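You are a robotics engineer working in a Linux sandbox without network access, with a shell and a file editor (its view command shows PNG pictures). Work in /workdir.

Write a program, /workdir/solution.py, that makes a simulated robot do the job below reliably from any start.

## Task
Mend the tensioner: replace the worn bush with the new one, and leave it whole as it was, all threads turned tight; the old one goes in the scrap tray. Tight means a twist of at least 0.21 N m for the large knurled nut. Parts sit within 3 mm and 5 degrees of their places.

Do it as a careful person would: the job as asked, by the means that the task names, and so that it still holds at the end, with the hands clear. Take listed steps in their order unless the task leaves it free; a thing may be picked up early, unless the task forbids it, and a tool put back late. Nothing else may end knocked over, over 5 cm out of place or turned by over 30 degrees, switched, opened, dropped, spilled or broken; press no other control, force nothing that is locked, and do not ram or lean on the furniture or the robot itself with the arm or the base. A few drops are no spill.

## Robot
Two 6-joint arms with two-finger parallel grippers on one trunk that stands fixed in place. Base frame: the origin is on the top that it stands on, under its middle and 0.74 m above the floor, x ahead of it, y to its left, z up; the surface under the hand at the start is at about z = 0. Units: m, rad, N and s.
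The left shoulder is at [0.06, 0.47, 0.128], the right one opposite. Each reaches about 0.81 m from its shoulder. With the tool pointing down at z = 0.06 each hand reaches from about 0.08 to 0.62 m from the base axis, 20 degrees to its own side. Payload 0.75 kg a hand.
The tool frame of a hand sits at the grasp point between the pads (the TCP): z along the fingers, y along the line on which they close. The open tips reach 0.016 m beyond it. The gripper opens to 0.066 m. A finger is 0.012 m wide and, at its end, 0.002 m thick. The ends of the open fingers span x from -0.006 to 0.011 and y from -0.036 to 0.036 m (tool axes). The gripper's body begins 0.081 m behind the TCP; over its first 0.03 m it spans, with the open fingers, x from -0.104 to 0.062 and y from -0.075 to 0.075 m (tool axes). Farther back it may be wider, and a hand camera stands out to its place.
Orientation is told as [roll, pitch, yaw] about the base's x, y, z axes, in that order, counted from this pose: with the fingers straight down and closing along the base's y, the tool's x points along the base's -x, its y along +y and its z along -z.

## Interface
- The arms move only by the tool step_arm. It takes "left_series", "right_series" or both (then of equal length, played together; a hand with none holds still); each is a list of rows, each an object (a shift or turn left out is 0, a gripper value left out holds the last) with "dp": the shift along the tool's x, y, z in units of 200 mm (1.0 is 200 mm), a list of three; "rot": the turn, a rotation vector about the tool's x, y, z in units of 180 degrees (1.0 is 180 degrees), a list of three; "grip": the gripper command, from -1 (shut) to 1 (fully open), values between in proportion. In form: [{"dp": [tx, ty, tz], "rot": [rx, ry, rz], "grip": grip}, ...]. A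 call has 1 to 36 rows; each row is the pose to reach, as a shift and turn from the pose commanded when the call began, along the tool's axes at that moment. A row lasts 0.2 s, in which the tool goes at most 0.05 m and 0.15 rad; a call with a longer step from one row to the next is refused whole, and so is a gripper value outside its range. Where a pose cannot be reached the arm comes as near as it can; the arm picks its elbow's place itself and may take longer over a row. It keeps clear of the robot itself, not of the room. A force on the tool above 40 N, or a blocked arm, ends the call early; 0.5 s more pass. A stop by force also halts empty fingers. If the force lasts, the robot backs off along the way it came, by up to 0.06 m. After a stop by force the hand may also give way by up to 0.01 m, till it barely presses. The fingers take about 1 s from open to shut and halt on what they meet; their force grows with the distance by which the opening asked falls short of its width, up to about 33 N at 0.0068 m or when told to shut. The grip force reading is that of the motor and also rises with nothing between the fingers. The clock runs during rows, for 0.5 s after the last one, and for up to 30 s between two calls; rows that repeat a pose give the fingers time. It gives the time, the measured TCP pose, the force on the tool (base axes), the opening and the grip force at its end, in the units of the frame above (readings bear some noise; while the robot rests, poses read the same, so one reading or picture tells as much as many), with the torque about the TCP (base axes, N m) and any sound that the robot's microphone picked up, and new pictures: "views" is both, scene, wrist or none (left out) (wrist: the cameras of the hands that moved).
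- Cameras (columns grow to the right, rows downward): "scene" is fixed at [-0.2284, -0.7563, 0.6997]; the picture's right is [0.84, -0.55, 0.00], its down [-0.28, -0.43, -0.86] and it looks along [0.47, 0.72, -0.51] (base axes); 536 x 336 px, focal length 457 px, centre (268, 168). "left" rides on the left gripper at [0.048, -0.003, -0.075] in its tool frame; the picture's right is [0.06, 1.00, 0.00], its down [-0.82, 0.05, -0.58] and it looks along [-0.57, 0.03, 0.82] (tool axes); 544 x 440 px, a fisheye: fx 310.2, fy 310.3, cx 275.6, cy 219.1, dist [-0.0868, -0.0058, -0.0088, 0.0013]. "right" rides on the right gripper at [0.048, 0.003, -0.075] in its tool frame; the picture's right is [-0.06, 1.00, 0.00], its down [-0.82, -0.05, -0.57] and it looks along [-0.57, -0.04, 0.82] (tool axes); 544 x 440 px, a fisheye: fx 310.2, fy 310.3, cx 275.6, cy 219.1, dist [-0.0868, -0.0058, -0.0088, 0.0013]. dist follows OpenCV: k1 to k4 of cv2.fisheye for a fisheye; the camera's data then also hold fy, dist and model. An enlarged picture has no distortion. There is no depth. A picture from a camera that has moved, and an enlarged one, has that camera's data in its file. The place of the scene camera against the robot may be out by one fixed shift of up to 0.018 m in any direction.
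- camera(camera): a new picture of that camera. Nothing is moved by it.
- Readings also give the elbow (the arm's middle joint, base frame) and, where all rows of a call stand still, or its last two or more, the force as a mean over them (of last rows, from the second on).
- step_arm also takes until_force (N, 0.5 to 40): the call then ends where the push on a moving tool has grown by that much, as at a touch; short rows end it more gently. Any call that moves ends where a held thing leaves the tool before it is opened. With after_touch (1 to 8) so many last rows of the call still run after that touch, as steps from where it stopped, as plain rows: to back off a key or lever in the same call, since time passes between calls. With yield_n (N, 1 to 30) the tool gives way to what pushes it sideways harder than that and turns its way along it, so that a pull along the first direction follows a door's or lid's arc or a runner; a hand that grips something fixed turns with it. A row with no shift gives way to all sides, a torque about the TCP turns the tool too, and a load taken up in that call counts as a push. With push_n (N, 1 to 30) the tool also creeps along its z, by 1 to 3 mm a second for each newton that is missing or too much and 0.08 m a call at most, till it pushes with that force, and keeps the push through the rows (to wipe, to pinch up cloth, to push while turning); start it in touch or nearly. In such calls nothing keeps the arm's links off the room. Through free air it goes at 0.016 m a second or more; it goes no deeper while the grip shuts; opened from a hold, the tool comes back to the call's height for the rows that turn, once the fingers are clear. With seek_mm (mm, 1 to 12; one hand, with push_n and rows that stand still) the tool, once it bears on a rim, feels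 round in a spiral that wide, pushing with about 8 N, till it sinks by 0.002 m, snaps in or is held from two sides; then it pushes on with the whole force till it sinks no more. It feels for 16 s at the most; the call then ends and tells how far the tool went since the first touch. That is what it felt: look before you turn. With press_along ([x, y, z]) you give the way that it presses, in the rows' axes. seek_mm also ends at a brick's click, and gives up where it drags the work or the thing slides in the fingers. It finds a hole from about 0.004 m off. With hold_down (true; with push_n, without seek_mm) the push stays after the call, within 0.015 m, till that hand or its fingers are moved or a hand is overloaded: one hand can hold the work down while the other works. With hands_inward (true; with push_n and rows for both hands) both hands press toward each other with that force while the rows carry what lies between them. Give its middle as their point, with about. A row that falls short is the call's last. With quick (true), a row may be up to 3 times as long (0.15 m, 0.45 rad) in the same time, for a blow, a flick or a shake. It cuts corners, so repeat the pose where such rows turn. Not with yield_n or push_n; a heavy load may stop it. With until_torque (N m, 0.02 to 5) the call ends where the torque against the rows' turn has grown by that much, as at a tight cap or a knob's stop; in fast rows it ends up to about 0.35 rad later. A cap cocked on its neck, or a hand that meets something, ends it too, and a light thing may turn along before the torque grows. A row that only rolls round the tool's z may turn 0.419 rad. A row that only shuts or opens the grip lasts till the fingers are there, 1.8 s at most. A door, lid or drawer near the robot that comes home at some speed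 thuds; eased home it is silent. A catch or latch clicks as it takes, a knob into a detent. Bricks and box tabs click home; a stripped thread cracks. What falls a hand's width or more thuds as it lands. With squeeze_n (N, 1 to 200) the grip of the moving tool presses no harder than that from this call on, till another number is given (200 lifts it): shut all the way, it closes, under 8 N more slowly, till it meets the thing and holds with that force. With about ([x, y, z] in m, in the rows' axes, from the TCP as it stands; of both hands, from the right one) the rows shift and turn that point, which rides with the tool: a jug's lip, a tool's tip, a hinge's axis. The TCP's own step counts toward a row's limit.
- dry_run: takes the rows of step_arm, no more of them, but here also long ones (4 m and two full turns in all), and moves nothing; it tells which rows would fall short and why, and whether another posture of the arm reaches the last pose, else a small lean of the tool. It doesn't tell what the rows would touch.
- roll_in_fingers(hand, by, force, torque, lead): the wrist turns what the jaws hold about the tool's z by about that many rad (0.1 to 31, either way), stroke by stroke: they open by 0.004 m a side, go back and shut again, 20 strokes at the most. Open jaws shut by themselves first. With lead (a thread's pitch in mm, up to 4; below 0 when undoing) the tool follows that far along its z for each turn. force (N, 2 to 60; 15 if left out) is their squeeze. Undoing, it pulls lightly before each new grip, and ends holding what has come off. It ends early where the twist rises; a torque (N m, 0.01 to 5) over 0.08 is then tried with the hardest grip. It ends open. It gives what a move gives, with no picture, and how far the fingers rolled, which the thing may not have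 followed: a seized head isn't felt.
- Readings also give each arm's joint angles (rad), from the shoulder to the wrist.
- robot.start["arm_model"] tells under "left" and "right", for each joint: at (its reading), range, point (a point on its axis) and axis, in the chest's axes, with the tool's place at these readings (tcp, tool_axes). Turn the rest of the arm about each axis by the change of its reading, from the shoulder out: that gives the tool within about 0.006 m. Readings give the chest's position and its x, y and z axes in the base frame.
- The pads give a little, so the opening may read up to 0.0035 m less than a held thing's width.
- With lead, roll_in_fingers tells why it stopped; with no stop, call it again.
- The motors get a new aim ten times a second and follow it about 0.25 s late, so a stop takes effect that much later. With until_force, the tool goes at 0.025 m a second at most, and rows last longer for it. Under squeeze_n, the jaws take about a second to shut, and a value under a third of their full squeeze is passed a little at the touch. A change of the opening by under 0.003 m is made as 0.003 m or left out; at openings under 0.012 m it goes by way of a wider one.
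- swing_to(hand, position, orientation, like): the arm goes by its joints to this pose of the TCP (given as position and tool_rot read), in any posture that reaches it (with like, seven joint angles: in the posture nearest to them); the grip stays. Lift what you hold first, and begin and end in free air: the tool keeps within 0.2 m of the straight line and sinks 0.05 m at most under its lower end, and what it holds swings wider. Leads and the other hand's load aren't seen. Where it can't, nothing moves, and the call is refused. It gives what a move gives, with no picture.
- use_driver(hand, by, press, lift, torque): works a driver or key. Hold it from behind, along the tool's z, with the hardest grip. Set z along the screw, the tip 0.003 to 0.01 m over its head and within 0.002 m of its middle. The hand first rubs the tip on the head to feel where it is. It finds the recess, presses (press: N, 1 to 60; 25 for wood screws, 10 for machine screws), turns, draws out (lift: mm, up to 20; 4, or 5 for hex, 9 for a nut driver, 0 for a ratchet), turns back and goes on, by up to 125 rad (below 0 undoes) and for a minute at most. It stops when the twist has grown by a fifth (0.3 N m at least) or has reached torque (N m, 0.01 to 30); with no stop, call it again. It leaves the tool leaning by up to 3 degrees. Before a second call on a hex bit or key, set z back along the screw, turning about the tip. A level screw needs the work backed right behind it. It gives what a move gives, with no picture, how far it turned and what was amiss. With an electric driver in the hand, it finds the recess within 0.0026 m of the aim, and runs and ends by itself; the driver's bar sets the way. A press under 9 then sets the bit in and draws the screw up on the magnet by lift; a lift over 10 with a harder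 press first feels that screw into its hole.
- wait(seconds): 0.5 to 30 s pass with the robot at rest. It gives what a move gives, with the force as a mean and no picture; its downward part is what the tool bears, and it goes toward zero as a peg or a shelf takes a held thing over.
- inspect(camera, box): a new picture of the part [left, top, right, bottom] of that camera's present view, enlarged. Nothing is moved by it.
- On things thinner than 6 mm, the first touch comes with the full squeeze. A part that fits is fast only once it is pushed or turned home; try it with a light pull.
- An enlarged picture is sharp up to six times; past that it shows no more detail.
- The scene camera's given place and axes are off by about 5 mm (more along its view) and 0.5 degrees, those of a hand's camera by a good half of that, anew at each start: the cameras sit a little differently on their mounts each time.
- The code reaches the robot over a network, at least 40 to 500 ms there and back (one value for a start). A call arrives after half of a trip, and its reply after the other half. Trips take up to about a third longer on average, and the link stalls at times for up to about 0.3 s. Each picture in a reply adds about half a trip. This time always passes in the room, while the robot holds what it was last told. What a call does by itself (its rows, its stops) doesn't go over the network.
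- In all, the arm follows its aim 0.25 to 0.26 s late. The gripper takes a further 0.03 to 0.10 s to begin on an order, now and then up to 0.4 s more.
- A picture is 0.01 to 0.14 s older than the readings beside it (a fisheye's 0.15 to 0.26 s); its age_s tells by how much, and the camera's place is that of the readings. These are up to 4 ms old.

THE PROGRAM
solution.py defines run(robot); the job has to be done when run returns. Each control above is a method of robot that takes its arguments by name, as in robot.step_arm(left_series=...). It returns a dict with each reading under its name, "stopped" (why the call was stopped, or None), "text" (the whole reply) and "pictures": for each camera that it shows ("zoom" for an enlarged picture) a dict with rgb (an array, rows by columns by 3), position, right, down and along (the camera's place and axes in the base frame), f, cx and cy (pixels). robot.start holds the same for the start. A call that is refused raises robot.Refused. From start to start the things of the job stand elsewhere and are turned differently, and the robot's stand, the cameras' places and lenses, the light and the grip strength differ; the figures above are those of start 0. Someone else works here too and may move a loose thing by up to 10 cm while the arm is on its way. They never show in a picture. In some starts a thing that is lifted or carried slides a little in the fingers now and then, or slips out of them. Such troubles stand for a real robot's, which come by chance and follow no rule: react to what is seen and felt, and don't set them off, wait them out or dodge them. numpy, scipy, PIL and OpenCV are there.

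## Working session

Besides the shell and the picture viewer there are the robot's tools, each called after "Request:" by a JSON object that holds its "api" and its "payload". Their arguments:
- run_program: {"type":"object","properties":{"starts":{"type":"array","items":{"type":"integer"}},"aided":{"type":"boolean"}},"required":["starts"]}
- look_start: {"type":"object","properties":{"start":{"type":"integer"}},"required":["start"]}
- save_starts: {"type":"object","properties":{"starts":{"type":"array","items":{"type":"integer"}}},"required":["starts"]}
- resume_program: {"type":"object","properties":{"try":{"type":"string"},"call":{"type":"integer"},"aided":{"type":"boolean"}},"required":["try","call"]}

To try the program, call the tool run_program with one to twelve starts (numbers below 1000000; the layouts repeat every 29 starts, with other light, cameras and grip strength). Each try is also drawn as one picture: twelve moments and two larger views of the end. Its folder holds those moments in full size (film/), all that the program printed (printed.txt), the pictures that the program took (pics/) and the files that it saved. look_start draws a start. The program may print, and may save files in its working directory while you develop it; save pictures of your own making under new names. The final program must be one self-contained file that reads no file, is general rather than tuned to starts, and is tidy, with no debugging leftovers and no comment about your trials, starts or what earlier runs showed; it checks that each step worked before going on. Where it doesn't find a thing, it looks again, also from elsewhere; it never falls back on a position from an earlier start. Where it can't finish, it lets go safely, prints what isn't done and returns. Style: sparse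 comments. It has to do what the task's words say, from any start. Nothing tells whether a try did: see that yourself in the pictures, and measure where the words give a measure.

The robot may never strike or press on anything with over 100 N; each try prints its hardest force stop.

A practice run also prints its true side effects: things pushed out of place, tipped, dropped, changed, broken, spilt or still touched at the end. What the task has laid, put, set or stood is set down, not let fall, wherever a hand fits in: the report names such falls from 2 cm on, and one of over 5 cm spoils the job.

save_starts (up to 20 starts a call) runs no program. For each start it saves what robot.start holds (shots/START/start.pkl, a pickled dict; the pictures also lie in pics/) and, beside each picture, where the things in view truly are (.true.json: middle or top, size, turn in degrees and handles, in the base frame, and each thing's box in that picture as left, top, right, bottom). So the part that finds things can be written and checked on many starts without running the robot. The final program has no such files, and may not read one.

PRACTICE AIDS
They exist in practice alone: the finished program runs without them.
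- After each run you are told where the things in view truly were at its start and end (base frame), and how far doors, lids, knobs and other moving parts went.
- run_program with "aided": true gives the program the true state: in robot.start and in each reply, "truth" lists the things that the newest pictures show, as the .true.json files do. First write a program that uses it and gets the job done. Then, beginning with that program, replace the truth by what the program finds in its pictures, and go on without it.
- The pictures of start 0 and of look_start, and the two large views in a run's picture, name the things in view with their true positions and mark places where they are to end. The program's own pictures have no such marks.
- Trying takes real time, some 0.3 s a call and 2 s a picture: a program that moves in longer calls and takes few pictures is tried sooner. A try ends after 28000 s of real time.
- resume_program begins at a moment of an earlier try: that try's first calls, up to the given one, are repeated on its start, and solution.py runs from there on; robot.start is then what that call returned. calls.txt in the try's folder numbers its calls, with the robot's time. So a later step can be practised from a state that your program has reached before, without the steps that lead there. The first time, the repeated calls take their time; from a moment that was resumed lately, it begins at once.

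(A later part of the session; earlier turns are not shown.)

Request:
{"api": "resume_program", "payload": {"try": "runs/019_start14", "call": 159, "aided": true}}

```text
start 14: the program ran to its end; ended at 197 s after 17 calls; force stops 0; side effects: jockey wheel is still touched; jockey worn is still touched; picture: runs/024_start14/film.png
truly, at the start (base frame, m): jockey pulley middle [0.26, 0.09, 0.037], turned -90.0 degrees; new bush middle [0.161, 0.098, 0.017], turned 56.0 degrees; steel end collar middle [0.26, 0.09, 0.065], turned -90.0 degrees; large knurled nut middle [0.26, 0.09, 0.077], turned -90.0 degrees; worn bush middle [0.26, 0.09, 0.043], turned -90.0 degrees; scrap tray top [0.233, -0.179, 0.004], turned -55.0 degrees; scrap tray middle [0.233, -0.179, 0.015], turned -55.0 degrees; leaflet middle [0.518, 0.124, 0.133], turned -78.0 degrees; axle grease tin middle [0.65, 0.56, 0.035], turned -5.0 degrees
truly, at the end (base frame, m): jockey pulley middle [0.26, 0.09, 0.037], turned -89.0 degrees; new bush middle [0.161, 0.098, 0.017], turned 56.0 degrees; steel end collar middle [0.203, 0.232, 0.005], turned -90.0 degrees; large knurled nut middle [0.278, 0.216, 0.007], turned 119.0 degrees; worn bush middle [0.26, 0.088, 0.074], turned -74.0 degrees; scrap tray top [0.233, -0.179, 0.004], turned -55.0 degrees; leaflet middle [0.518, 0.124, 0.133], turned -78.0 degrees; scrap tray middle [0.233, -0.179, 0.015], turned -55.0 degrees
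```

```bash
cd /workdir; cut -c1-230 runs/024_start14/dbg.txt
```

```text
8 h1.4 [-0.77  0.29  0.  ] [ -1.    2.2 -10.1] [-0.22 -0.13 -0.16] [-0.25  0.45 13.35] [ -1.69 -26.48 -15.12   1.08  -1.41  14.58] 0.0312
      [('pulley', [0.26, 0.091, 0.037], -90.0, 0), ('n bush', [0.26, 0.09, 0.044], -76.0, 0)] [ 1.6  0.8 19.2]
10 h5.1 [ 0.28 -0.35  0.  ] [ -0.8   0.8 -16.4] [-0.2  -0.1   0.07] [  0.65  -0.43 -13.74] [ -0.49 -27.72 -12.13   0.42  -0.71 -10.84] 0.0312
      [('pulley', [0.26, 0.091, 0.037], -90.0, 0), ('n bush', [0.26, 0.09, 0.047], -103.0, 0)] [ 0.3  0.7 18.4]
10 h7.8 [-0.73  0.09  0.  ] [  0.   -1.3 -13.9] [-0.06 -0.05 -0.14] [-0.14  0.44 12.88] [ -2.02 -29.38 -13.36  -0.04  -4.62  22.47] 0.0312
      [('pulley', [0.26, 0.091, 0.037], -90.0, 0), ('n bush', [0.26, 0.09, 0.05], -76.0, 0)] [ 0.5 -1.3 18.4]
12 h11.3 [ 0.29 -0.37  0.  ] [  1.6  -2.9 -16.3] [-0.23 -0.11  0.1 ] [  0.54  -0.33 -13.69] [  0.7  -31.15 -15.24  -2.84   2.86  -9.37] 0.0312
      [('pulley', [0.26, 0.091, 0.037], -90.0, 0), ('n bush', [0.26, 0.09, 0.053], -103.0, 0)] [ 0.5  0.9 18.5]
12 h14.1 [-0.73 -0.55  0.  ] [  0.8  -2.7 -14.6] [-0.09 -0.02 -0.17] [-0.35  0.41 12.94] [ -2.4  -32.15 -16.3    2.08  -1.76  21.36] 0.0312
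      [('pulley', [0.26, 0.09, 0.037], -90.0, 0), ('n bush', [0.26, 0.09, 0.057], -76.0, 1)] [ 0.3 -1.3 19.6]
14 h18.8 [ 0.32 -1.08  0.  ] [  1.6  -1.5 -15.4] [-0.11 -0.14  0.  ] [  0.45  -0.52 -14.07] [ -0.76 -32.91 -15.68  -0.32  -1.32  -5.01] 0.0312
      [('pulley', [0.26, 0.09, 0.037], -90.0, 0), ('n bush', [0.26, 0.09, 0.061], -104.0, 1)] [ 0.7 -1.7 18.4]
14 h31.2 [-0.8  -3.27  0.  ] [-2.1  0.9 -6.2] [ 0.02  0.08 -0.05] [-1.52  0.13 13.52] [ -4.46 -19.16  -9.89  -1.95  -9.93   9.8 ] 0.0312
      [('pulley', [0.26, 0.09, 0.037], -89.0, 0), ('n bush', [0.26, 0.088, 0.074], -74.0, 6)] [ 1.   0.4 18.2]
```

```bash
cd /workdir
sed -n '/^def run/,$p' runs/008_start14/solution.py | cut -c1-220; grep -v '^   ' runs/008_start14/dbg.txt | cut -c1-170 | head -40
```

```text
def run(robot):
  rb=Rec(robot)
  try:
    T=truth(robot.start)
    c=np.array(T['jockey pulley']['centre']); c[2]=0
    A=Arm(rb,'left'); Y=rpy([0,0,-1.1])
    A.goto(c+[0,0,0.13],Y,tries=2)
    v=View(rb.camera(camera='left')['pictures']['left']); M=mount(v,'left')
    R,t,info,sc=tens(v,c,blocker(*M,0.066),lambda e:tens_model(e,PAR))
    Rt=R.T@M[0].T; pt=c-R.T@t-Rt@M[1]; dR=Rt@(v.R@M[0].T).T; dp=pt-A.p
    dbg('dp',dp*1e3,np.degrees(logm(dR)))
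    def go(z,**k): return A.goto(c+[0,0,z]-dp,dR.T@Y,**k)
    go(0.11,grip=0.4,tries=1); go(0.088,step=0.005,tries=1)
    roll(A,2.7)
    for i in range(16):
        r=grip(A,0,squeeze_n=30); dbg(i,'shut',st(A,r))
        r=roll(A,-5.4); dbg(i,'roll',st(A,r))
        z=A.p[2]
        r=raw(A,[((0,0,-0.006*k),Z,None) for k in (1,2,3,3)]); dbg(i,'pull',st(A,r))
        p=rb.camera(camera='left'); dbg(tr(p,'nut'))
        if A.p[2]>z+0.006: break
        r=raw(A,[((0,0,0.0167*k/3),Z,None) for k in (1,2,3,3)])
        grip(A,0.044); r=roll(A,5.4); dbg(i,'back',st(A,r))
  finally: rb.save()
dp [3.045 5.124 1.63 ] [1.329 2.164 1.815]
0 shut t 10 p [257.263  84.825  82.756] rot [-0.005, 0.04, 2.457] q6 -2.71 w 0.0312 gf 33.3 F [1.0, 0.0, 4.0] T [0.16, -0.1, 0.04] 
0 roll t 14 p [257.411  84.474  84.272] rot [-0.037, 0.023, 1.564] q6 2.68 w 0.0312 gf 32.8 F [-1.1, 2.4, 4.1] T [-0.11, 0.14, 0.03] 
0 pull t 15 p [257.195  86.067  87.152] rot [-0.03, 0.005, 1.573] q6 2.69 w 0.0312 gf 33.4 F [1.7, -1.9, -18.1] T [-0.34, -0.11, 0.03] 
[('ed nut', [0.26, 0.09, 0.078], -141.0, 0)]
0 back t 21 p [257.581  84.784  83.211] rot [-0.005, 0.042, 2.464] q6 -2.70 w 0.0440 gf 0.0 F [0.7, 0.0, 2.3] T [0.16, 0.12, 0.05] 
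1 shut t 22 p [257.434  84.854  83.075] rot [-0.006, 0.04, 2.454] q6 -2.71 w 0.0312 gf 32.5 F [0.0, 1.5, 3.1] T [-0.02, -0.11, 0.03] 
1 roll t 26 p [257.218  84.804  84.34 ] rot [-0.036, 0.021, 1.559] q6 2.68 w 0.0312 gf 33.0 F [-0.7, 2.7, 2.2] T [-0.11, 0.1, 0.02] 
1 pull t 27 p [257.092  86.842  88.18 ] rot [-0.03, 0.005, 1.568] q6 2.68 w 0.0312 gf 33.2 F [3.2, -1.4, -19.6] T [-0.35, -0.16, -0.03] 
[('ed nut', [0.26, 0.09, 0.079], 168.0, 0)]
1 back t 33 p [257.102  85.938  82.546] rot [-0.011, 0.036, 2.462] q6 -2.70 w 0.0440 gf 0.1 F [-0.5, 2.2, -0.3] T [-0.18, -0.01, 0.03] 
2 shut t 34 p [256.388  85.408  82.592] rot [-0.01, 0.036, 2.452] q6 -2.71 w 0.0308 gf 32.8 F [1.2, -0.2, 1.1] T [0.07, 0.11, -0.02] 
2 roll t 37 p [257.415  85.833  84.039] rot [-0.035, 0.014, 1.564] q6 2.68 w 0.0308 gf 33.3 F [0.4, 0.7, 4.0] T [-0.11, 0.25, 0.02] 
2 pull t 38 p [257.105  87.485  87.928] rot [-0.028, 0.0, 1.569] q6 2.68 w 0.0312 gf 32.9 F [1.9, -1.8, -19.3] T [-0.21, -0.22, -0.05] 
[('ed nut', [0.26, 0.09, 0.081], 116.0, 0)]
2 back t 44 p [256.29   85.798  85.675] rot [-0.007, 0.035, 2.458] q6 -2.71 w 0.0440 gf 0.1 F [-2.7, 4.9, -0.1] T [-0.19, -0.06, 0.0] 
3 shut t 45 p [256.249  85.775  85.676] rot [-0.007, 0.035, 2.456] q6 -2.71 w 0.0308 gf 32.9 F [-0.9, 2.3, 1.6] T [0.03, 0.06, -0.01] 
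3 roll t 49 p [257.173  86.154  86.489] rot [-0.031, 0.014, 1.559] q6 2.67 w 0.0308 gf 33.1 F [-0.5, 1.5, 7.7] T [0.04, 0.1, -0.03] 
3 pull t 50 p [257.073  87.267  89.805] rot [-0.028, 0.002, 1.566] q6 2.68 w 0.0308 gf 32.7 F [2.3, -1.1, -19.2] T [-0.3, -0.16, 0.04] 
[('ed nut', [0.26, 0.09, 0.082], 65.0, 0)]
3 back t 56 p [257.444  85.499  87.013] rot [-0.007, 0.038, 2.46] q6 -2.71 w 0.0440 gf 0.1 F [1.3, -1.6, 2.2] T [0.18, 0.07, 0.01] 
4 shut t 57 p [256.69   85.272  86.815] rot [-0.007, 0.037, 2.454] q6 -2.71 w 0.0312 gf 33.3 F [-1.1, 1.5, 0.5] T [-0.19, -0.09, -0.03] 
4 roll t 60 p [257.364  85.33   87.809] rot [-0.035, 0.018, 1.557] q6 2.67 w 0.0312 gf 32.9 F [1.1, -1.4, 5.2] T [-0.01, -0.1, -0.11] 
4 pull t 62 p [257.307  86.949  91.073] rot [-0.028, 0.007, 1.572] q6 2.69 w 0.0312 gf 33.3 F [2.7, -3.3, -19.1] T [-0.28, -0.23, 0.01] 
[('ed nut', [0.26, 0.09, 0.083], 11.0, 0)]
4 back t 68 p [257.014  84.817  88.481] rot [-0.005, 0.04, 2.464] q6 -2.70 w 0.0440 gf 0.2 F [1.8, -2.9, 2.6] T [0.14, 0.1, 0.02] 
5 shut t 69 p [256.687  85.244  88.427] rot [-0.005, 0.04, 2.457] q6 -2.71 w 0.0312 gf 33.0 F [-1.1, 1.7, 0.0] T [-0.17, -0.11, -0.02] 
5 roll t 72 p [257.396  85.212  89.299] rot [-0.035, 0.02, 1.562] q6 2.68 w 0.0312 gf 33.1 F [-3.2, 5.6, 2.7] T [-0.07, 0.01, -0.07] 
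5 pull t 74 p [257.027  86.719  92.666] rot [-0.028, 0.002, 1.571] q6 2.68 w 0.0312 gf 32.9 F [2.6, -5.1, -16.4] T [-0.26, -0.05, -0.02] 
[('ed nut', [0.26, 0.09, 0.084], -37.0, 0)]
5 back t 79 p [257.167  84.81   88.663] rot [-0.007, 0.04, 2.459] q6 -2.71 w 0.0440 gf 0.0 F [-0.2, 1.0, 0.2] T [-0.08, -0.01, 0.02] 
6 shut t 80 p [256.704  85.327  88.547] rot [-0.008, 0.036, 2.452] q6 -2.71 w 0.0308 gf 32.9 F [0.4, -0.8, 1.4] T [0.13, 0.16, 0.01] 
6 roll t 84 p [257.526  85.457  89.796] rot [-0.033, 0.018, 1.567] q6 2.68 w 0.0304 gf 33.1 F [0.1, 0.6, 3.9] T [0.17, 0.16, 0.02] 
6 pull t 85 p [256.524  87.473  96.883] rot [-0.026, -0.002, 1.569] q6 2.68 w 0.0304 gf 33.5 F [0.3, -0.4, -4.2] T [-0.13, -0.12, 0.01] 
[('ed nut', [0.259, 0.092, 0.093], -87.0, 1)]
```

```bash
cd /workdir && ls && for f in src/*.py; do echo "=== $f"; cat $f; done
```

```text
an1.py
an10.py
an11.py
an12.py
an2.py
an3.py
an4.py
an5.py
an6.py
an7.py
an8.py
an9.py
armlib.py
dev.py
devlib.py
devrun.py
exp.py
exp1.py
explib.py
geo0.py
kin.py
mk.sh
mont.py
ov.py
pics
plot.py
poses.pkl
runs
shots
solution.py
src
start0
t1.py
t2.py
tfit.py
tru.py
vis.py
=== src/a_base.py
"""Replace the tensioner's worn bush with the new one and put the worn one in the scrap tray."""
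import cv2
import numpy as np
from scipy.spatial.transform import Rotation

MM = 1e-3
UP = np.array([0.0, 0.0, 1.0])
EYE = np.eye(3)


class Failed(Exception):
    pass


def turn(w):
    return Rotation.from_rotvec(w).as_matrix()


def turn_of(R):
    return Rotation.from_matrix(R).as_rotvec()


def ortho(M):
    u, _, v = np.linalg.svd(M)
    return u @ v


def norm(v):
    return np.linalg.norm(v, axis=-1)


def unit(v):
    return v / (norm(v)[..., None] + 1e-12)


def flat(angle):
    return np.array([np.cos(angle), np.sin(angle), 0.0])


def bearing(v):
    return np.arctan2(v[1], v[0])


def tool(heading, tilt=0.0):
    """Tool axes with the fingers down, raised by tilt toward heading, and closing level across it."""
    return turn(UP * heading) @ turn([0, -tilt, 0]) @ np.diag([-1.0, 1.0, -1.0])


=== src/b_shapes.py
# ---------------------------------------------------------------- shapes

class Shape:
    """Upright round pieces (radius, foot, top, chamfer, bore radius, y) in mm, on a plate if given."""

    def __init__(self, *pieces, plate=None):
        self.pieces = np.array([p + (0,) * (6 - len(p)) for p in pieces], float).reshape(-1, 6) * MM
        self.plate = plate

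    def edges(self, eye):
        """Points and tangents of the edges seen from eye, with the number of their piece (plate: -1)."""
        out = []

        def add(P, T, k):
            out.append((P, np.broadcast_to(T, P.shape), np.full(len(P), k)))

        for k, (r, foot, top, ch, bore, y) in enumerate(self.pieces):
            mid = np.array([0, y, 0])
            to = eye - mid
            a = bearing(to) + np.linspace(0, 2 * np.pi, int(18 + r / MM * 1.6), endpoint=False)
            out_, along = np.c_[np.cos(a), np.sin(a), 0 * a], np.c_[-np.sin(a), np.cos(a), 0 * a]
            near = out_ @ to > r
            every = np.ones(len(a), bool)
            rings = [(r - ch, top, every), (r, top - ch, every), (r, foot + ch, near)]
            if bore:
                rings += [(bore + ch, top, every), (bore, top - ch, out_ @ to < bore)]
            for radius, z, seen in rings:
                add(mid + out_[seen] * radius + UP * z, along[seen], k)
            if norm(to[:2]) > 1.3 * r:
                for side in (-1, 1):
                    z = np.arange(foot + 2 * MM, top - 1.9 * MM, 2.5 * MM)
                    add(mid + r * flat(bearing(to) + side * np.arccos(r / norm(to[:2]))) + np.outer(z, UP), UP, k)
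        if self.plate:
            half = np.array(self.plate) * MM
            for axis, side in ((0, -1), (0, 1), (1, -1), (1, 1)):
                s = np.arange(-half[1 - axis] + 4 * MM, half[1 - axis] - 3 * MM, 2.5 * MM)
                z = 0 if eye[axis] * side > half[axis] else half[2]
                add(np.outer(s, EYE[1 - axis]) + EYE[axis] * side * half[axis] + UP * z, EYE[1 - axis], -1)
        P, T, K = (np.concatenate(x) for x in zip(*out))
        seen = ~self.hides(P, eye)
        return P[seen], T[seen], K[seen]

    def hides(self, P, eye):
        hidden, D = np.zeros(len(P), bool), eye - P
        dz = np.where(abs(D[:, 2]) < 1e-6, 1e-6, D[:, 2])
        for r, foot, top, ch, bore, y in self.pieces:
            Q = P[:, :2] - [0, y]
            t0, t1 = np.sort([(foot + ch / 2 - P[:, 2]) / dz, (top - ch / 2 - P[:, 2]) / dz], axis=0)
            t0, t1 = np.maximum(t0, 0), np.minimum(t1, 1)
            t = np.clip(-(Q * D[:, :2]).sum(1) / (D[:, :2] ** 2 + 1e-12).sum(1), t0, t1)
            in_bore = (norm(Q) < bore + ch) & (P[:, 2] > top - 1.5 * ch)
            hidden |= (t1 > t0) & (norm(Q + t[:, None] * D[:, :2]) < r - ch / 2) & ~in_bore
        return hidden


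def raised(piece, dz):
    return (piece[0], piece[1] + dz, piece[2] + dz) + piece[3:]


PLATE = (35, 60, 11.5)
BOLTS = [(5, 11.5, 17, 0.6, 2.2, y) for y in (-48, 48)]
SPINDLE = [(5, 59, 87, 1), (8, 24, 60, 1)]
PULLEY = [(29, 44, 50, 0.8), (29, 24, 30, 0.8), (20, 30, 44, 0.8)]
FLANGE, BARREL = (16, 24, 33, 0.8, 8.25), (11, 0, 24.5, 0.8)
COLLAR, NUT = (15, 0, 10, 0.8, 5.5), (16, 0, 14, 1, 5)
STACK = [raised(FLANGE, 26), raised(COLLAR, 60), raised(NUT, 70)]


def tensioner(parts):
    """The tensioner with so many of bush, collar and nut on it."""
    return Shape(*SPINDLE, *BOLTS, *PULLEY, *STACK[:parts], plate=PLATE)


=== src/c_view.py
# ---------------------------------------------------------------- pictures

class View:
    """A picture with its camera. shift corrects the camera's place; covers tells where fingers are."""

    def __init__(self, picture, shift=0.0, covers=None):
        self.rgb = picture['rgb']
        self.p = np.array(picture['position'], float) + shift
        self.R = ortho(np.column_stack([picture['right'], picture['down'], picture['along']]))
        self.f = np.array([picture['f'], picture.get('fy', picture['f'])])
        self.c = np.array([picture['cx'], picture['cy']]) - 0.5
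        self.dist = picture.get('dist')
        self.size = np.array(self.rgb.shape[1::-1])
        self.covers = covers
        self.log = np.log(cv2.GaussianBlur(self.rgb.astype('f4'), (0, 0), 0.9) + 8)

    def project(self, P):
        C = (P - self.p) @ self.R
        if self.dist is None:
            return C[..., :2] / np.maximum(C[..., 2:], 1e-4) * self.f + self.c
        r = norm(C[..., :2])[..., None] + 1e-12
        t = np.minimum(np.arctan2(r, C[..., 2:]), 1.4)
        return C[..., :2] / r * t * np.polyval([*self.dist[::-1], 1], t * t) * self.f + self.c

    def shows(self, P):
        uv = self.project(P)
        ok = ((uv > 3) & (uv < self.size - 4)).all(-1)
        if self.dist is not None:
            ok &= norm(uv - self.c) < 0.92 * self.f[0]
        return ok & ~self.covers(P - self.p) if self.covers else ok

    def sample(self, uv, image=None):
        image = self.log if image is None else image
        n = uv.size // 2
        rows = np.resize(uv.astype('f4'), (-(-n // 1024), 1024, 2))
        out = cv2.remap(image, rows, None, cv2.INTER_LINEAR, borderMode=cv2.BORDER_REPLICATE)
        return out.reshape((-1,) + image.shape[2:])[:n].reshape(uv.shape[:-1] + image.shape[2:])

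    def scale(self, p):
        return self.f[0] / norm(p - self.p)

    def outline(self, shape, R, p, only=None):
        """The shape's visible edge points at this pose, their pixels and their normals there."""
        P, T, K = shape.edges(R.T @ (self.p - p))
        W = P @ R.T + p
        ok = self.shows(W) & (True if only is None else only(K))
        P, W, T, K = P[ok], W[ok], T[ok], K[ok]
        uv = self.project(W)
        d = unit(self.project(W + T @ R.T * 1e-5) - uv)
        return P, K, uv, np.c_[d[:, 1], -d[:, 0]]

    def strength(self, uv, n, gap, image=None):
        g = norm(self.sample(uv + gap * n, image) - self.sample(uv - gap * n, image))
        return g * g / (g * g + 0.15 ** 2)

    def slide(self, shape, R, p, shifts, step, only=None):
        """For each shift, how well the shape then lies on the picture's edges."""
        P, _, uv, n = self.outline(shape, R, p, only)
        if len(P) < 12:
            return np.zeros(len(shifts))
        every = len(P) // 120 + 1
        W, n = (P @ R.T + p)[::every] + shifts[:, None], n[::every]
        blur = max(0.5, 0.4 * step * self.scale(p))
        image, uv, gap = cv2.GaussianBlur(self.log, (0, 0), blur), self.project(W), 1 + blur
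        s = self.strength(uv, n, gap, image) - self.strength(uv, n[:, ::-1] * [1, -1], gap, image)
        return (s * self.shows(W)).mean(1)

    def across(self, p, span, step, depths=(0,)):
        """Shifts of p across the line of sight, at these depths along it."""
        z = unit(p - self.p)
        x = unit(np.cross(self.R[:, 1], z))
        return grid(span, step, depths) @ np.array([x, np.cross(z, x), z])

    def crossings(self, uv, n, reach):
        """Offsets along n and strengths of the four clearest edges near each point."""
        k = np.arange(-np.ceil(reach) - 2, np.ceil(reach) + 2.1)
        line = uv[:, None] + k[:, None] * n[:, None]
        t = n[:, None, ::-1] * [1.5, -1.5]
        profile = (self.sample(line - t) + self.sample(line) + self.sample(line + t)) / 3
        g = norm(profile[:, 2:] - profile[:, :-2])
        a, b, c = g[:, :-2], g[:, 1:-1], g[:, 2:]
        off = k[2:-2] + 0.5 * (a - c) / np.minimum(a - 2 * b + c, -1e-6)
        peak = np.where((b >= a) & (b > c), b * b / (b * b + 0.1 ** 2), 0)
        best = np.argsort(-peak, 1)[:, :4]
        return np.take_along_axis(off, best, 1), np.take_along_axis(peak, best, 1)

    def fit(self, shape, R, p, reaches, prior, only=None):
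        """Pull the shape onto the picture's edges. prior: rotation, place and their six spreads in its axes."""
        R0, p0, spread = prior
        axes = np.kron(np.eye(2), R0)
        stiff = axes @ np.diag(1 / np.square(spread)) @ axes.T
        score = 0.0
        for reach in reaches:
            P, _, uv, n = self.outline(shape, R, p, only)
            if len(P) < 12:
                return R, p, 0.0
            px = MM * self.scale(p)
            off, peak = self.crossings(uv, n, max(3, reach * px))
            Q = P @ R.T
            J = np.column_stack([((self.project(Q + p + 1e-6 * a) - uv) * n).sum(1) * 1e6 for a in EYE])
            J = np.hstack([J, np.cross(Q, J)])
            x, pull = np.zeros(6), np.r_[p0 - p, turn_of(R0 @ R.T)]
            for sigma in np.maximum(np.geomspace(0.5, 0.2, 6) * reach * px, 0.8):
                e = off - (J @ x)[:, None]
                w = peak * np.exp(-0.5 * (e / sigma) ** 2)
                score = w.max(1).mean()
                w = w / (w.sum(1, keepdims=True) + 0.3) / (0.7 * px) ** 2
                x += np.linalg.solve(J.T @ (J * w.sum(1)[:, None]) + stiff, J.T @ (w * e).sum(1) + stiff @ (pull - x))
            R, p = turn(x[3:]) @ R, p + x[:3]
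        return R, p, score



def grid(span, step, heights=(0,)):
    g = np.arange(-span, span + step / 2, step)
    return np.stack(np.meshgrid(g, g, heights), -1).reshape(-1, 3)


def match_hue(view, hue, inside, outside, shifts):
    """For each shift, how well the points inside have the hue and the points outside do not."""
    score = 0.0
    for P, sign in ((inside, 0.5), (outside, -0.5)):
        W = P + shifts[:, None]
        score = score + sign * (view.sample(view.project(W), hue) * view.shows(W)).sum(1) / max(len(P), 1)
    return score


def greenness(view):
    g = view.log[..., 1] - view.log[..., 0]
    return np.clip((g - np.percentile(g[view.log.mean(2) > 3.6], 30) - 0.2) / 0.08, -1, 1).astype('f4')


def fit_tensioner(view, parts, R, p):
    """The tensioner's pose in a hand's picture, from a guess good to some centimetres and degrees."""
    shape, green, G = tensioner(parts), greenness(view), grid(0.075, 0.0075, [0.012])
    rim = np.maximum(abs(G[:, 0]) - 0.035, abs(G[:, 1]) - 0.06)
    R1, p1 = R, p
    for span, step, yaws in ((0.05, 0.005, [0]), (0.008, 0.002, np.radians([-8, -4, 0, 4, 8]))):
        on = (rim < -MM) & ~shape.hides(G, R.T @ (view.p - p1))
        off = ~on & (rim < 0.012) & (abs(rim) > MM)
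        D, Rs = grid(span, step) @ R.T, [R @ turn(UP * yaw) for yaw in yaws]
        score = np.array([match_hue(view, green, G[on] @ r.T + p1, G[off] @ r.T + p1, D) for r in Rs])
        i, j = np.unravel_index(score.argmax(), score.shape)
        R1, p1 = Rs[i], p1 + D[j]
    prior = (R, p, [0.03, 0.03, 0.015, 0.06, 0.06, 0.06])
    R2, p2, _ = view.fit(shape, R1, p1, [6, 4, 2], prior, lambda k: k < 0)
    tries = []
    for Rs, ps in ((R, p), (R1, p1), (R2, p2)):
        D = view.across(ps + UP * 0.05, 0.012, 1.5 * MM, np.arange(-12, 13, 6) * MM)
        d = D[np.argmax(view.slide(shape, Rs, ps, D, 1.5 * MM, lambda k: (k >= 0) & (k != 2) & (k != 3)))]
        tries.append((Rs, ps + d))
    lean = turn(np.cross(R2[:, 2], d) / 0.04)
    tries += [(R, p), (R2, p2), (lean @ R2, p2 + 0.012 * (R2 - lean @ R2)[:, 2])]
    R1, p1, _ = max((view.fit(shape, *t, [4, 2.5, 1.2], prior) for t in tries), key=lambda f: f[2])
    return view.fit(shape, R1, p1, [2, 1, 0.6], prior)


=== src/d_hand.py
# ---------------------------------------------------------------- the fingers in a hand's picture

def finger_corners(width):
    """Outer edge, tip and inner edge of the +y finger, in the tool frame."""
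    return np.array([[11.9, 11.3, -4], [8.5, 0, 16], [-1.8, 0, 16], [-10.1, 0, -34]]) * MM + [0, width / 2, 0]


def finger_cover(R, camera, width):
    """Tells which sight lines (base axes) from the camera's place in the tool meet a finger."""
    walls = []
    for side in (-1, 1):
        V = finger_corners(width) * [1, side, 1] - camera
        N = unit(np.cross(V[:-1], V[1:]))
        walls.append(N * np.sign(N @ V.mean(0))[:, None] @ R.T)

    def covers(D):
        D = unit(D)
        return (D @ walls[0].T > -0.012).all(-1) | (D @ walls[1].T > -0.012).all(-1) | (D @ R[:, 2] < 0.4)
    return covers


def camera_shift(view, R, p, width):
    """How far the hand's camera sits off its given place (tool axes), from the fingers' outline."""
    P, T = [], []
    for side in (-1, 1):
        c = finger_corners(width) * [1, side, 1]
        for a, b, t0, t1 in ((c[0], c[1], 0.1, 0.9), (c[1], c[2], 0.15, 0.85), (c[2], c[3], 0.04, 0.5)):
            P += [a + t * (b - a) for t in np.linspace(t0, t1, 12)]
            T += [(b - a) * side] * 12
    W = np.array(P) @ R.T + p
    d = unit(view.project(W + np.array(T) @ R.T * 1e-3) - view.project(W))
    n = np.c_[d[:, 1], -d[:, 0]]
    grey, best = view.log.mean(2), np.zeros(3)
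    for span, step, gap in ((12, 1, 3), (1.5, 0.25, 1.2), (0.5, 0.1, 1)):
        g = np.arange(-span, span + step / 2, step) * MM
        S = best + np.stack(np.meshgrid(g, g, g), -1).reshape(-1, 3)
        uv = view.project(W - (S @ R.T)[:, None])
        light = np.exp(grey) if step < 1 else grey
        contrast = view.sample(uv - gap * n, light) - view.sample(uv + gap * n, light)
        score = np.tanh(contrast / (60 if step < 1 else 0.6)).mean(1)
        best = S[np.argmax(score)]
    return best


=== src/e_arm.py
# ---------------------------------------------------------------- arms

JOINTS = [0, 1, 3, 4, 5, 6]
SLACK = np.array([3, 12, 6, 2, 2, 2]) * 1e-3
STIFFNESS = np.array([80, 270, 230, 60, 90, 30])


class Arm:
    """One arm. Joint friction leaves each joint SLACK short of its aim; the moves make up for that."""

    def __init__(self, robot, side):
        self.robot, self.side = robot, side
        start = robot.start
        model, chest = start['arm_model'][side], np.array(start['chest position'])
        self.q0 = np.array(model['at'])[JOINTS]
        self.range = np.array(model['range'])[JOINTS]
        self.points = np.array(model['point'])[JOINTS] + chest
        self.axes = unit(np.array(model['axis'])[JOINTS])
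        self.p0, self.R0 = np.array(model['tcp']) + chest, ortho(np.array(model['tool_axes']).T)
        self.shoulder = self.points[1]
        self.read(start)
        self.aim, self.trust = self.q.copy(), 0.0
        self.shift = camera_shift(View(start['pictures'][side]), self.R, self.p, self.width)
        self.camera = self.R.T @ (start['pictures'][side]['position'] - self.p) + self.shift
        self.lens = View(start['pictures'][side])
        self.mount = self.R.T @ self.lens.R

    def fk(self, q):
        R, t, axes, points = EYE, np.zeros(3), [], []
        for a, p, d in zip(self.axes, self.points, q - self.q0):
            axes.append(R @ a)
            points.append(R @ p + t)
            r = turn(a * d)
            R, t = R @ r, t + R @ (p - r @ p)
        p = R @ self.p0 + t
        return p, R @ self.R0, np.vstack([np.cross(axes, p - np.array(points)).T, np.array(axes).T])

    def ik(self, p, R, q):
        w = np.array([1, 1, 1, 0.2, 0.2, 0.2])
        for _ in range(40):
            p1, R1, J = self.fk(q)
            J = J * w[:, None]
            d = np.linalg.solve(J.T @ J + 1e-5 * np.eye(6), J.T @ (np.r_[p - p1, turn_of(R @ R1.T)] * w))
            q = q + d * 0.3 / max(0.3, abs(d).max())
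            if abs(d).max() < 1e-5:
                break
        return q

    def read(self, reply):
        r = {k[len(self.side) + 1:]: v for k, v in reply.items() if k.startswith(self.side + '_')}
        q = np.array(r['joint angles'])[JOINTS]
        p, R, J = self.fk(q)
        R_read = Rotation.from_euler('xyz', r['tool_rot']).as_matrix() @ tool(0)
        w = 1 / np.array([0.3, 0.3, 0.3, 1, 1, 1])
        e = np.r_[r['position'] - p, turn_of(R_read @ R.T)] * w
        self.q = q + np.linalg.lstsq(np.vstack([J * w[:, None], np.eye(6) / 0.6]), np.r_[e, np.zeros(6)], rcond=None)[0]
        self.p, self.R, self.J = self.fk(self.q)
        self.width, self.force, self.torque = r['gripper_width'], np.array(r['wrist_force']), np.array(r['torque'])

    def send(self, aims, grip=None, **options):
        """Play these joint aims as rows; tells why the arm was stopped, if it was."""
        for i in range(0, len(aims), 36):
            p0, R0, _ = self.fk(self.aim)
            rows = []
            for q in aims[i:i + 36]:
                p, R, _ = self.fk(q)
                rows.append({'dp': (R0.T @ (p - p0) / 0.2).tolist(), 'rot': (turn_of(R0.T @ R) / np.pi).tolist()})
                if grip is not None:
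                    rows[-1]['grip'] = grip
            reply = self.robot.step_arm(**{self.side + '_series': rows}, **options)
            self.read(reply)
            self.aim = q if abs(q - self.q).max() < 0.15 else self.ik(p, R, self.q)
            if reply['stopped']:
                self.aim, self.trust = self.q.copy(), 0.0
                return reply['stopped']

    def follow(self, path, free=True, push=None, **options):
        """Go through these joint readings. free: nothing is touched, so what is missed at the end is learnt."""
        aims, q, lead = [], self.q, np.clip(self.aim - self.q, -SLACK, SLACK)
        load, way = self.aim - self.q - lead, np.zeros(6)
        for i, q1 in enumerate(path, 1):
            moves = abs(q1 - q) > 2e-4 / len(path)
            way = np.where(moves, np.sign(q1 - q), way)
            lead, q = np.where(moves, way * SLACK, lead), q1
            aims.append(q + lead + load * (1 - i / len(path)))
            if push is not None:
                aims[-1] = aims[-1] + self.fk(q)[2][:3].T @ push / STIFFNESS * i / len(path)
        stopped = self.send(aims + aims[-1:], **options)
        if free and not stopped:
            self.aim = self.aim - (q - self.q) * (1 - self.trust) * (way != 0)
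            self.trust = 0.5
        return stopped

    def move(self, p, R=None, step=0.03, **options):
        R = self.R if R is None else R
        w = turn_of(R @ self.R.T)
        n = int(max(1, np.ceil(norm(p - self.p) / step), np.ceil(norm(w) / 0.1)))
        path = [self.q]
        for t in np.arange(1, n + 1) / n:
            path.append(self.ik(self.p + (p - self.p) * t, turn(w * t) @ self.R, path[-1]))
        return self.follow(path[1:], **options)

    def bend(self, q):
        """Go to these joint readings by the joints."""
        ends = [self.fk(self.q + (q - self.q) * t) for t in np.linspace(0, 1, 9)]
        n = 8 * max(max(norm(a[0] - b[0]) / 0.03, norm(turn_of(a[1] @ b[1].T)) / 0.1) for a, b in zip(ends, ends[1:]))
        return self.follow(np.linspace(self.q, q, int(max(n, abs(q - self.q).max() / 0.15)) + 2)[1:])

    def goto(self, p, R=None, within=0.8 * MM, tries=4, **options):
        R = self.R if R is None else R
        for _ in range(tries):
            if self.move(p, R, **options):
                return False
            if norm((self.p - p) * [1, 1, 0.6]) < within and norm(turn_of(R @ self.R.T)) < 15 * within:
                break
        return norm(self.p - p) < within + 4 * MM

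    def grip(self, width, squeeze=200):
        self.send([self.aim], grip=float(np.clip(width / 0.033 - 1, -1, 1)), squeeze_n=squeeze)

    def look(self, at=None, radius=0.0):
        """A picture from this hand, enlarged round the place at if one is given."""
        covers = finger_cover(self.R, self.camera, self.width)
        if at is None:
            picture = self.robot.camera(camera=self.side)['pictures'][self.side]
        else:
            self.lens.R, self.lens.p = self.R @ self.mount, self.p + self.R @ self.camera
            half = np.clip(radius * self.lens.scale(at), 46, 200)
            u, v = np.clip(self.lens.project(at), half, self.lens.size - half)
            box = [int(x) for x in (u - half, v - half, u + half, v + half)]
            picture = self.robot.inspect(camera=self.side, box=box)['pictures']['zoom']
        return View(picture, self.R @ self.shift, covers)
```

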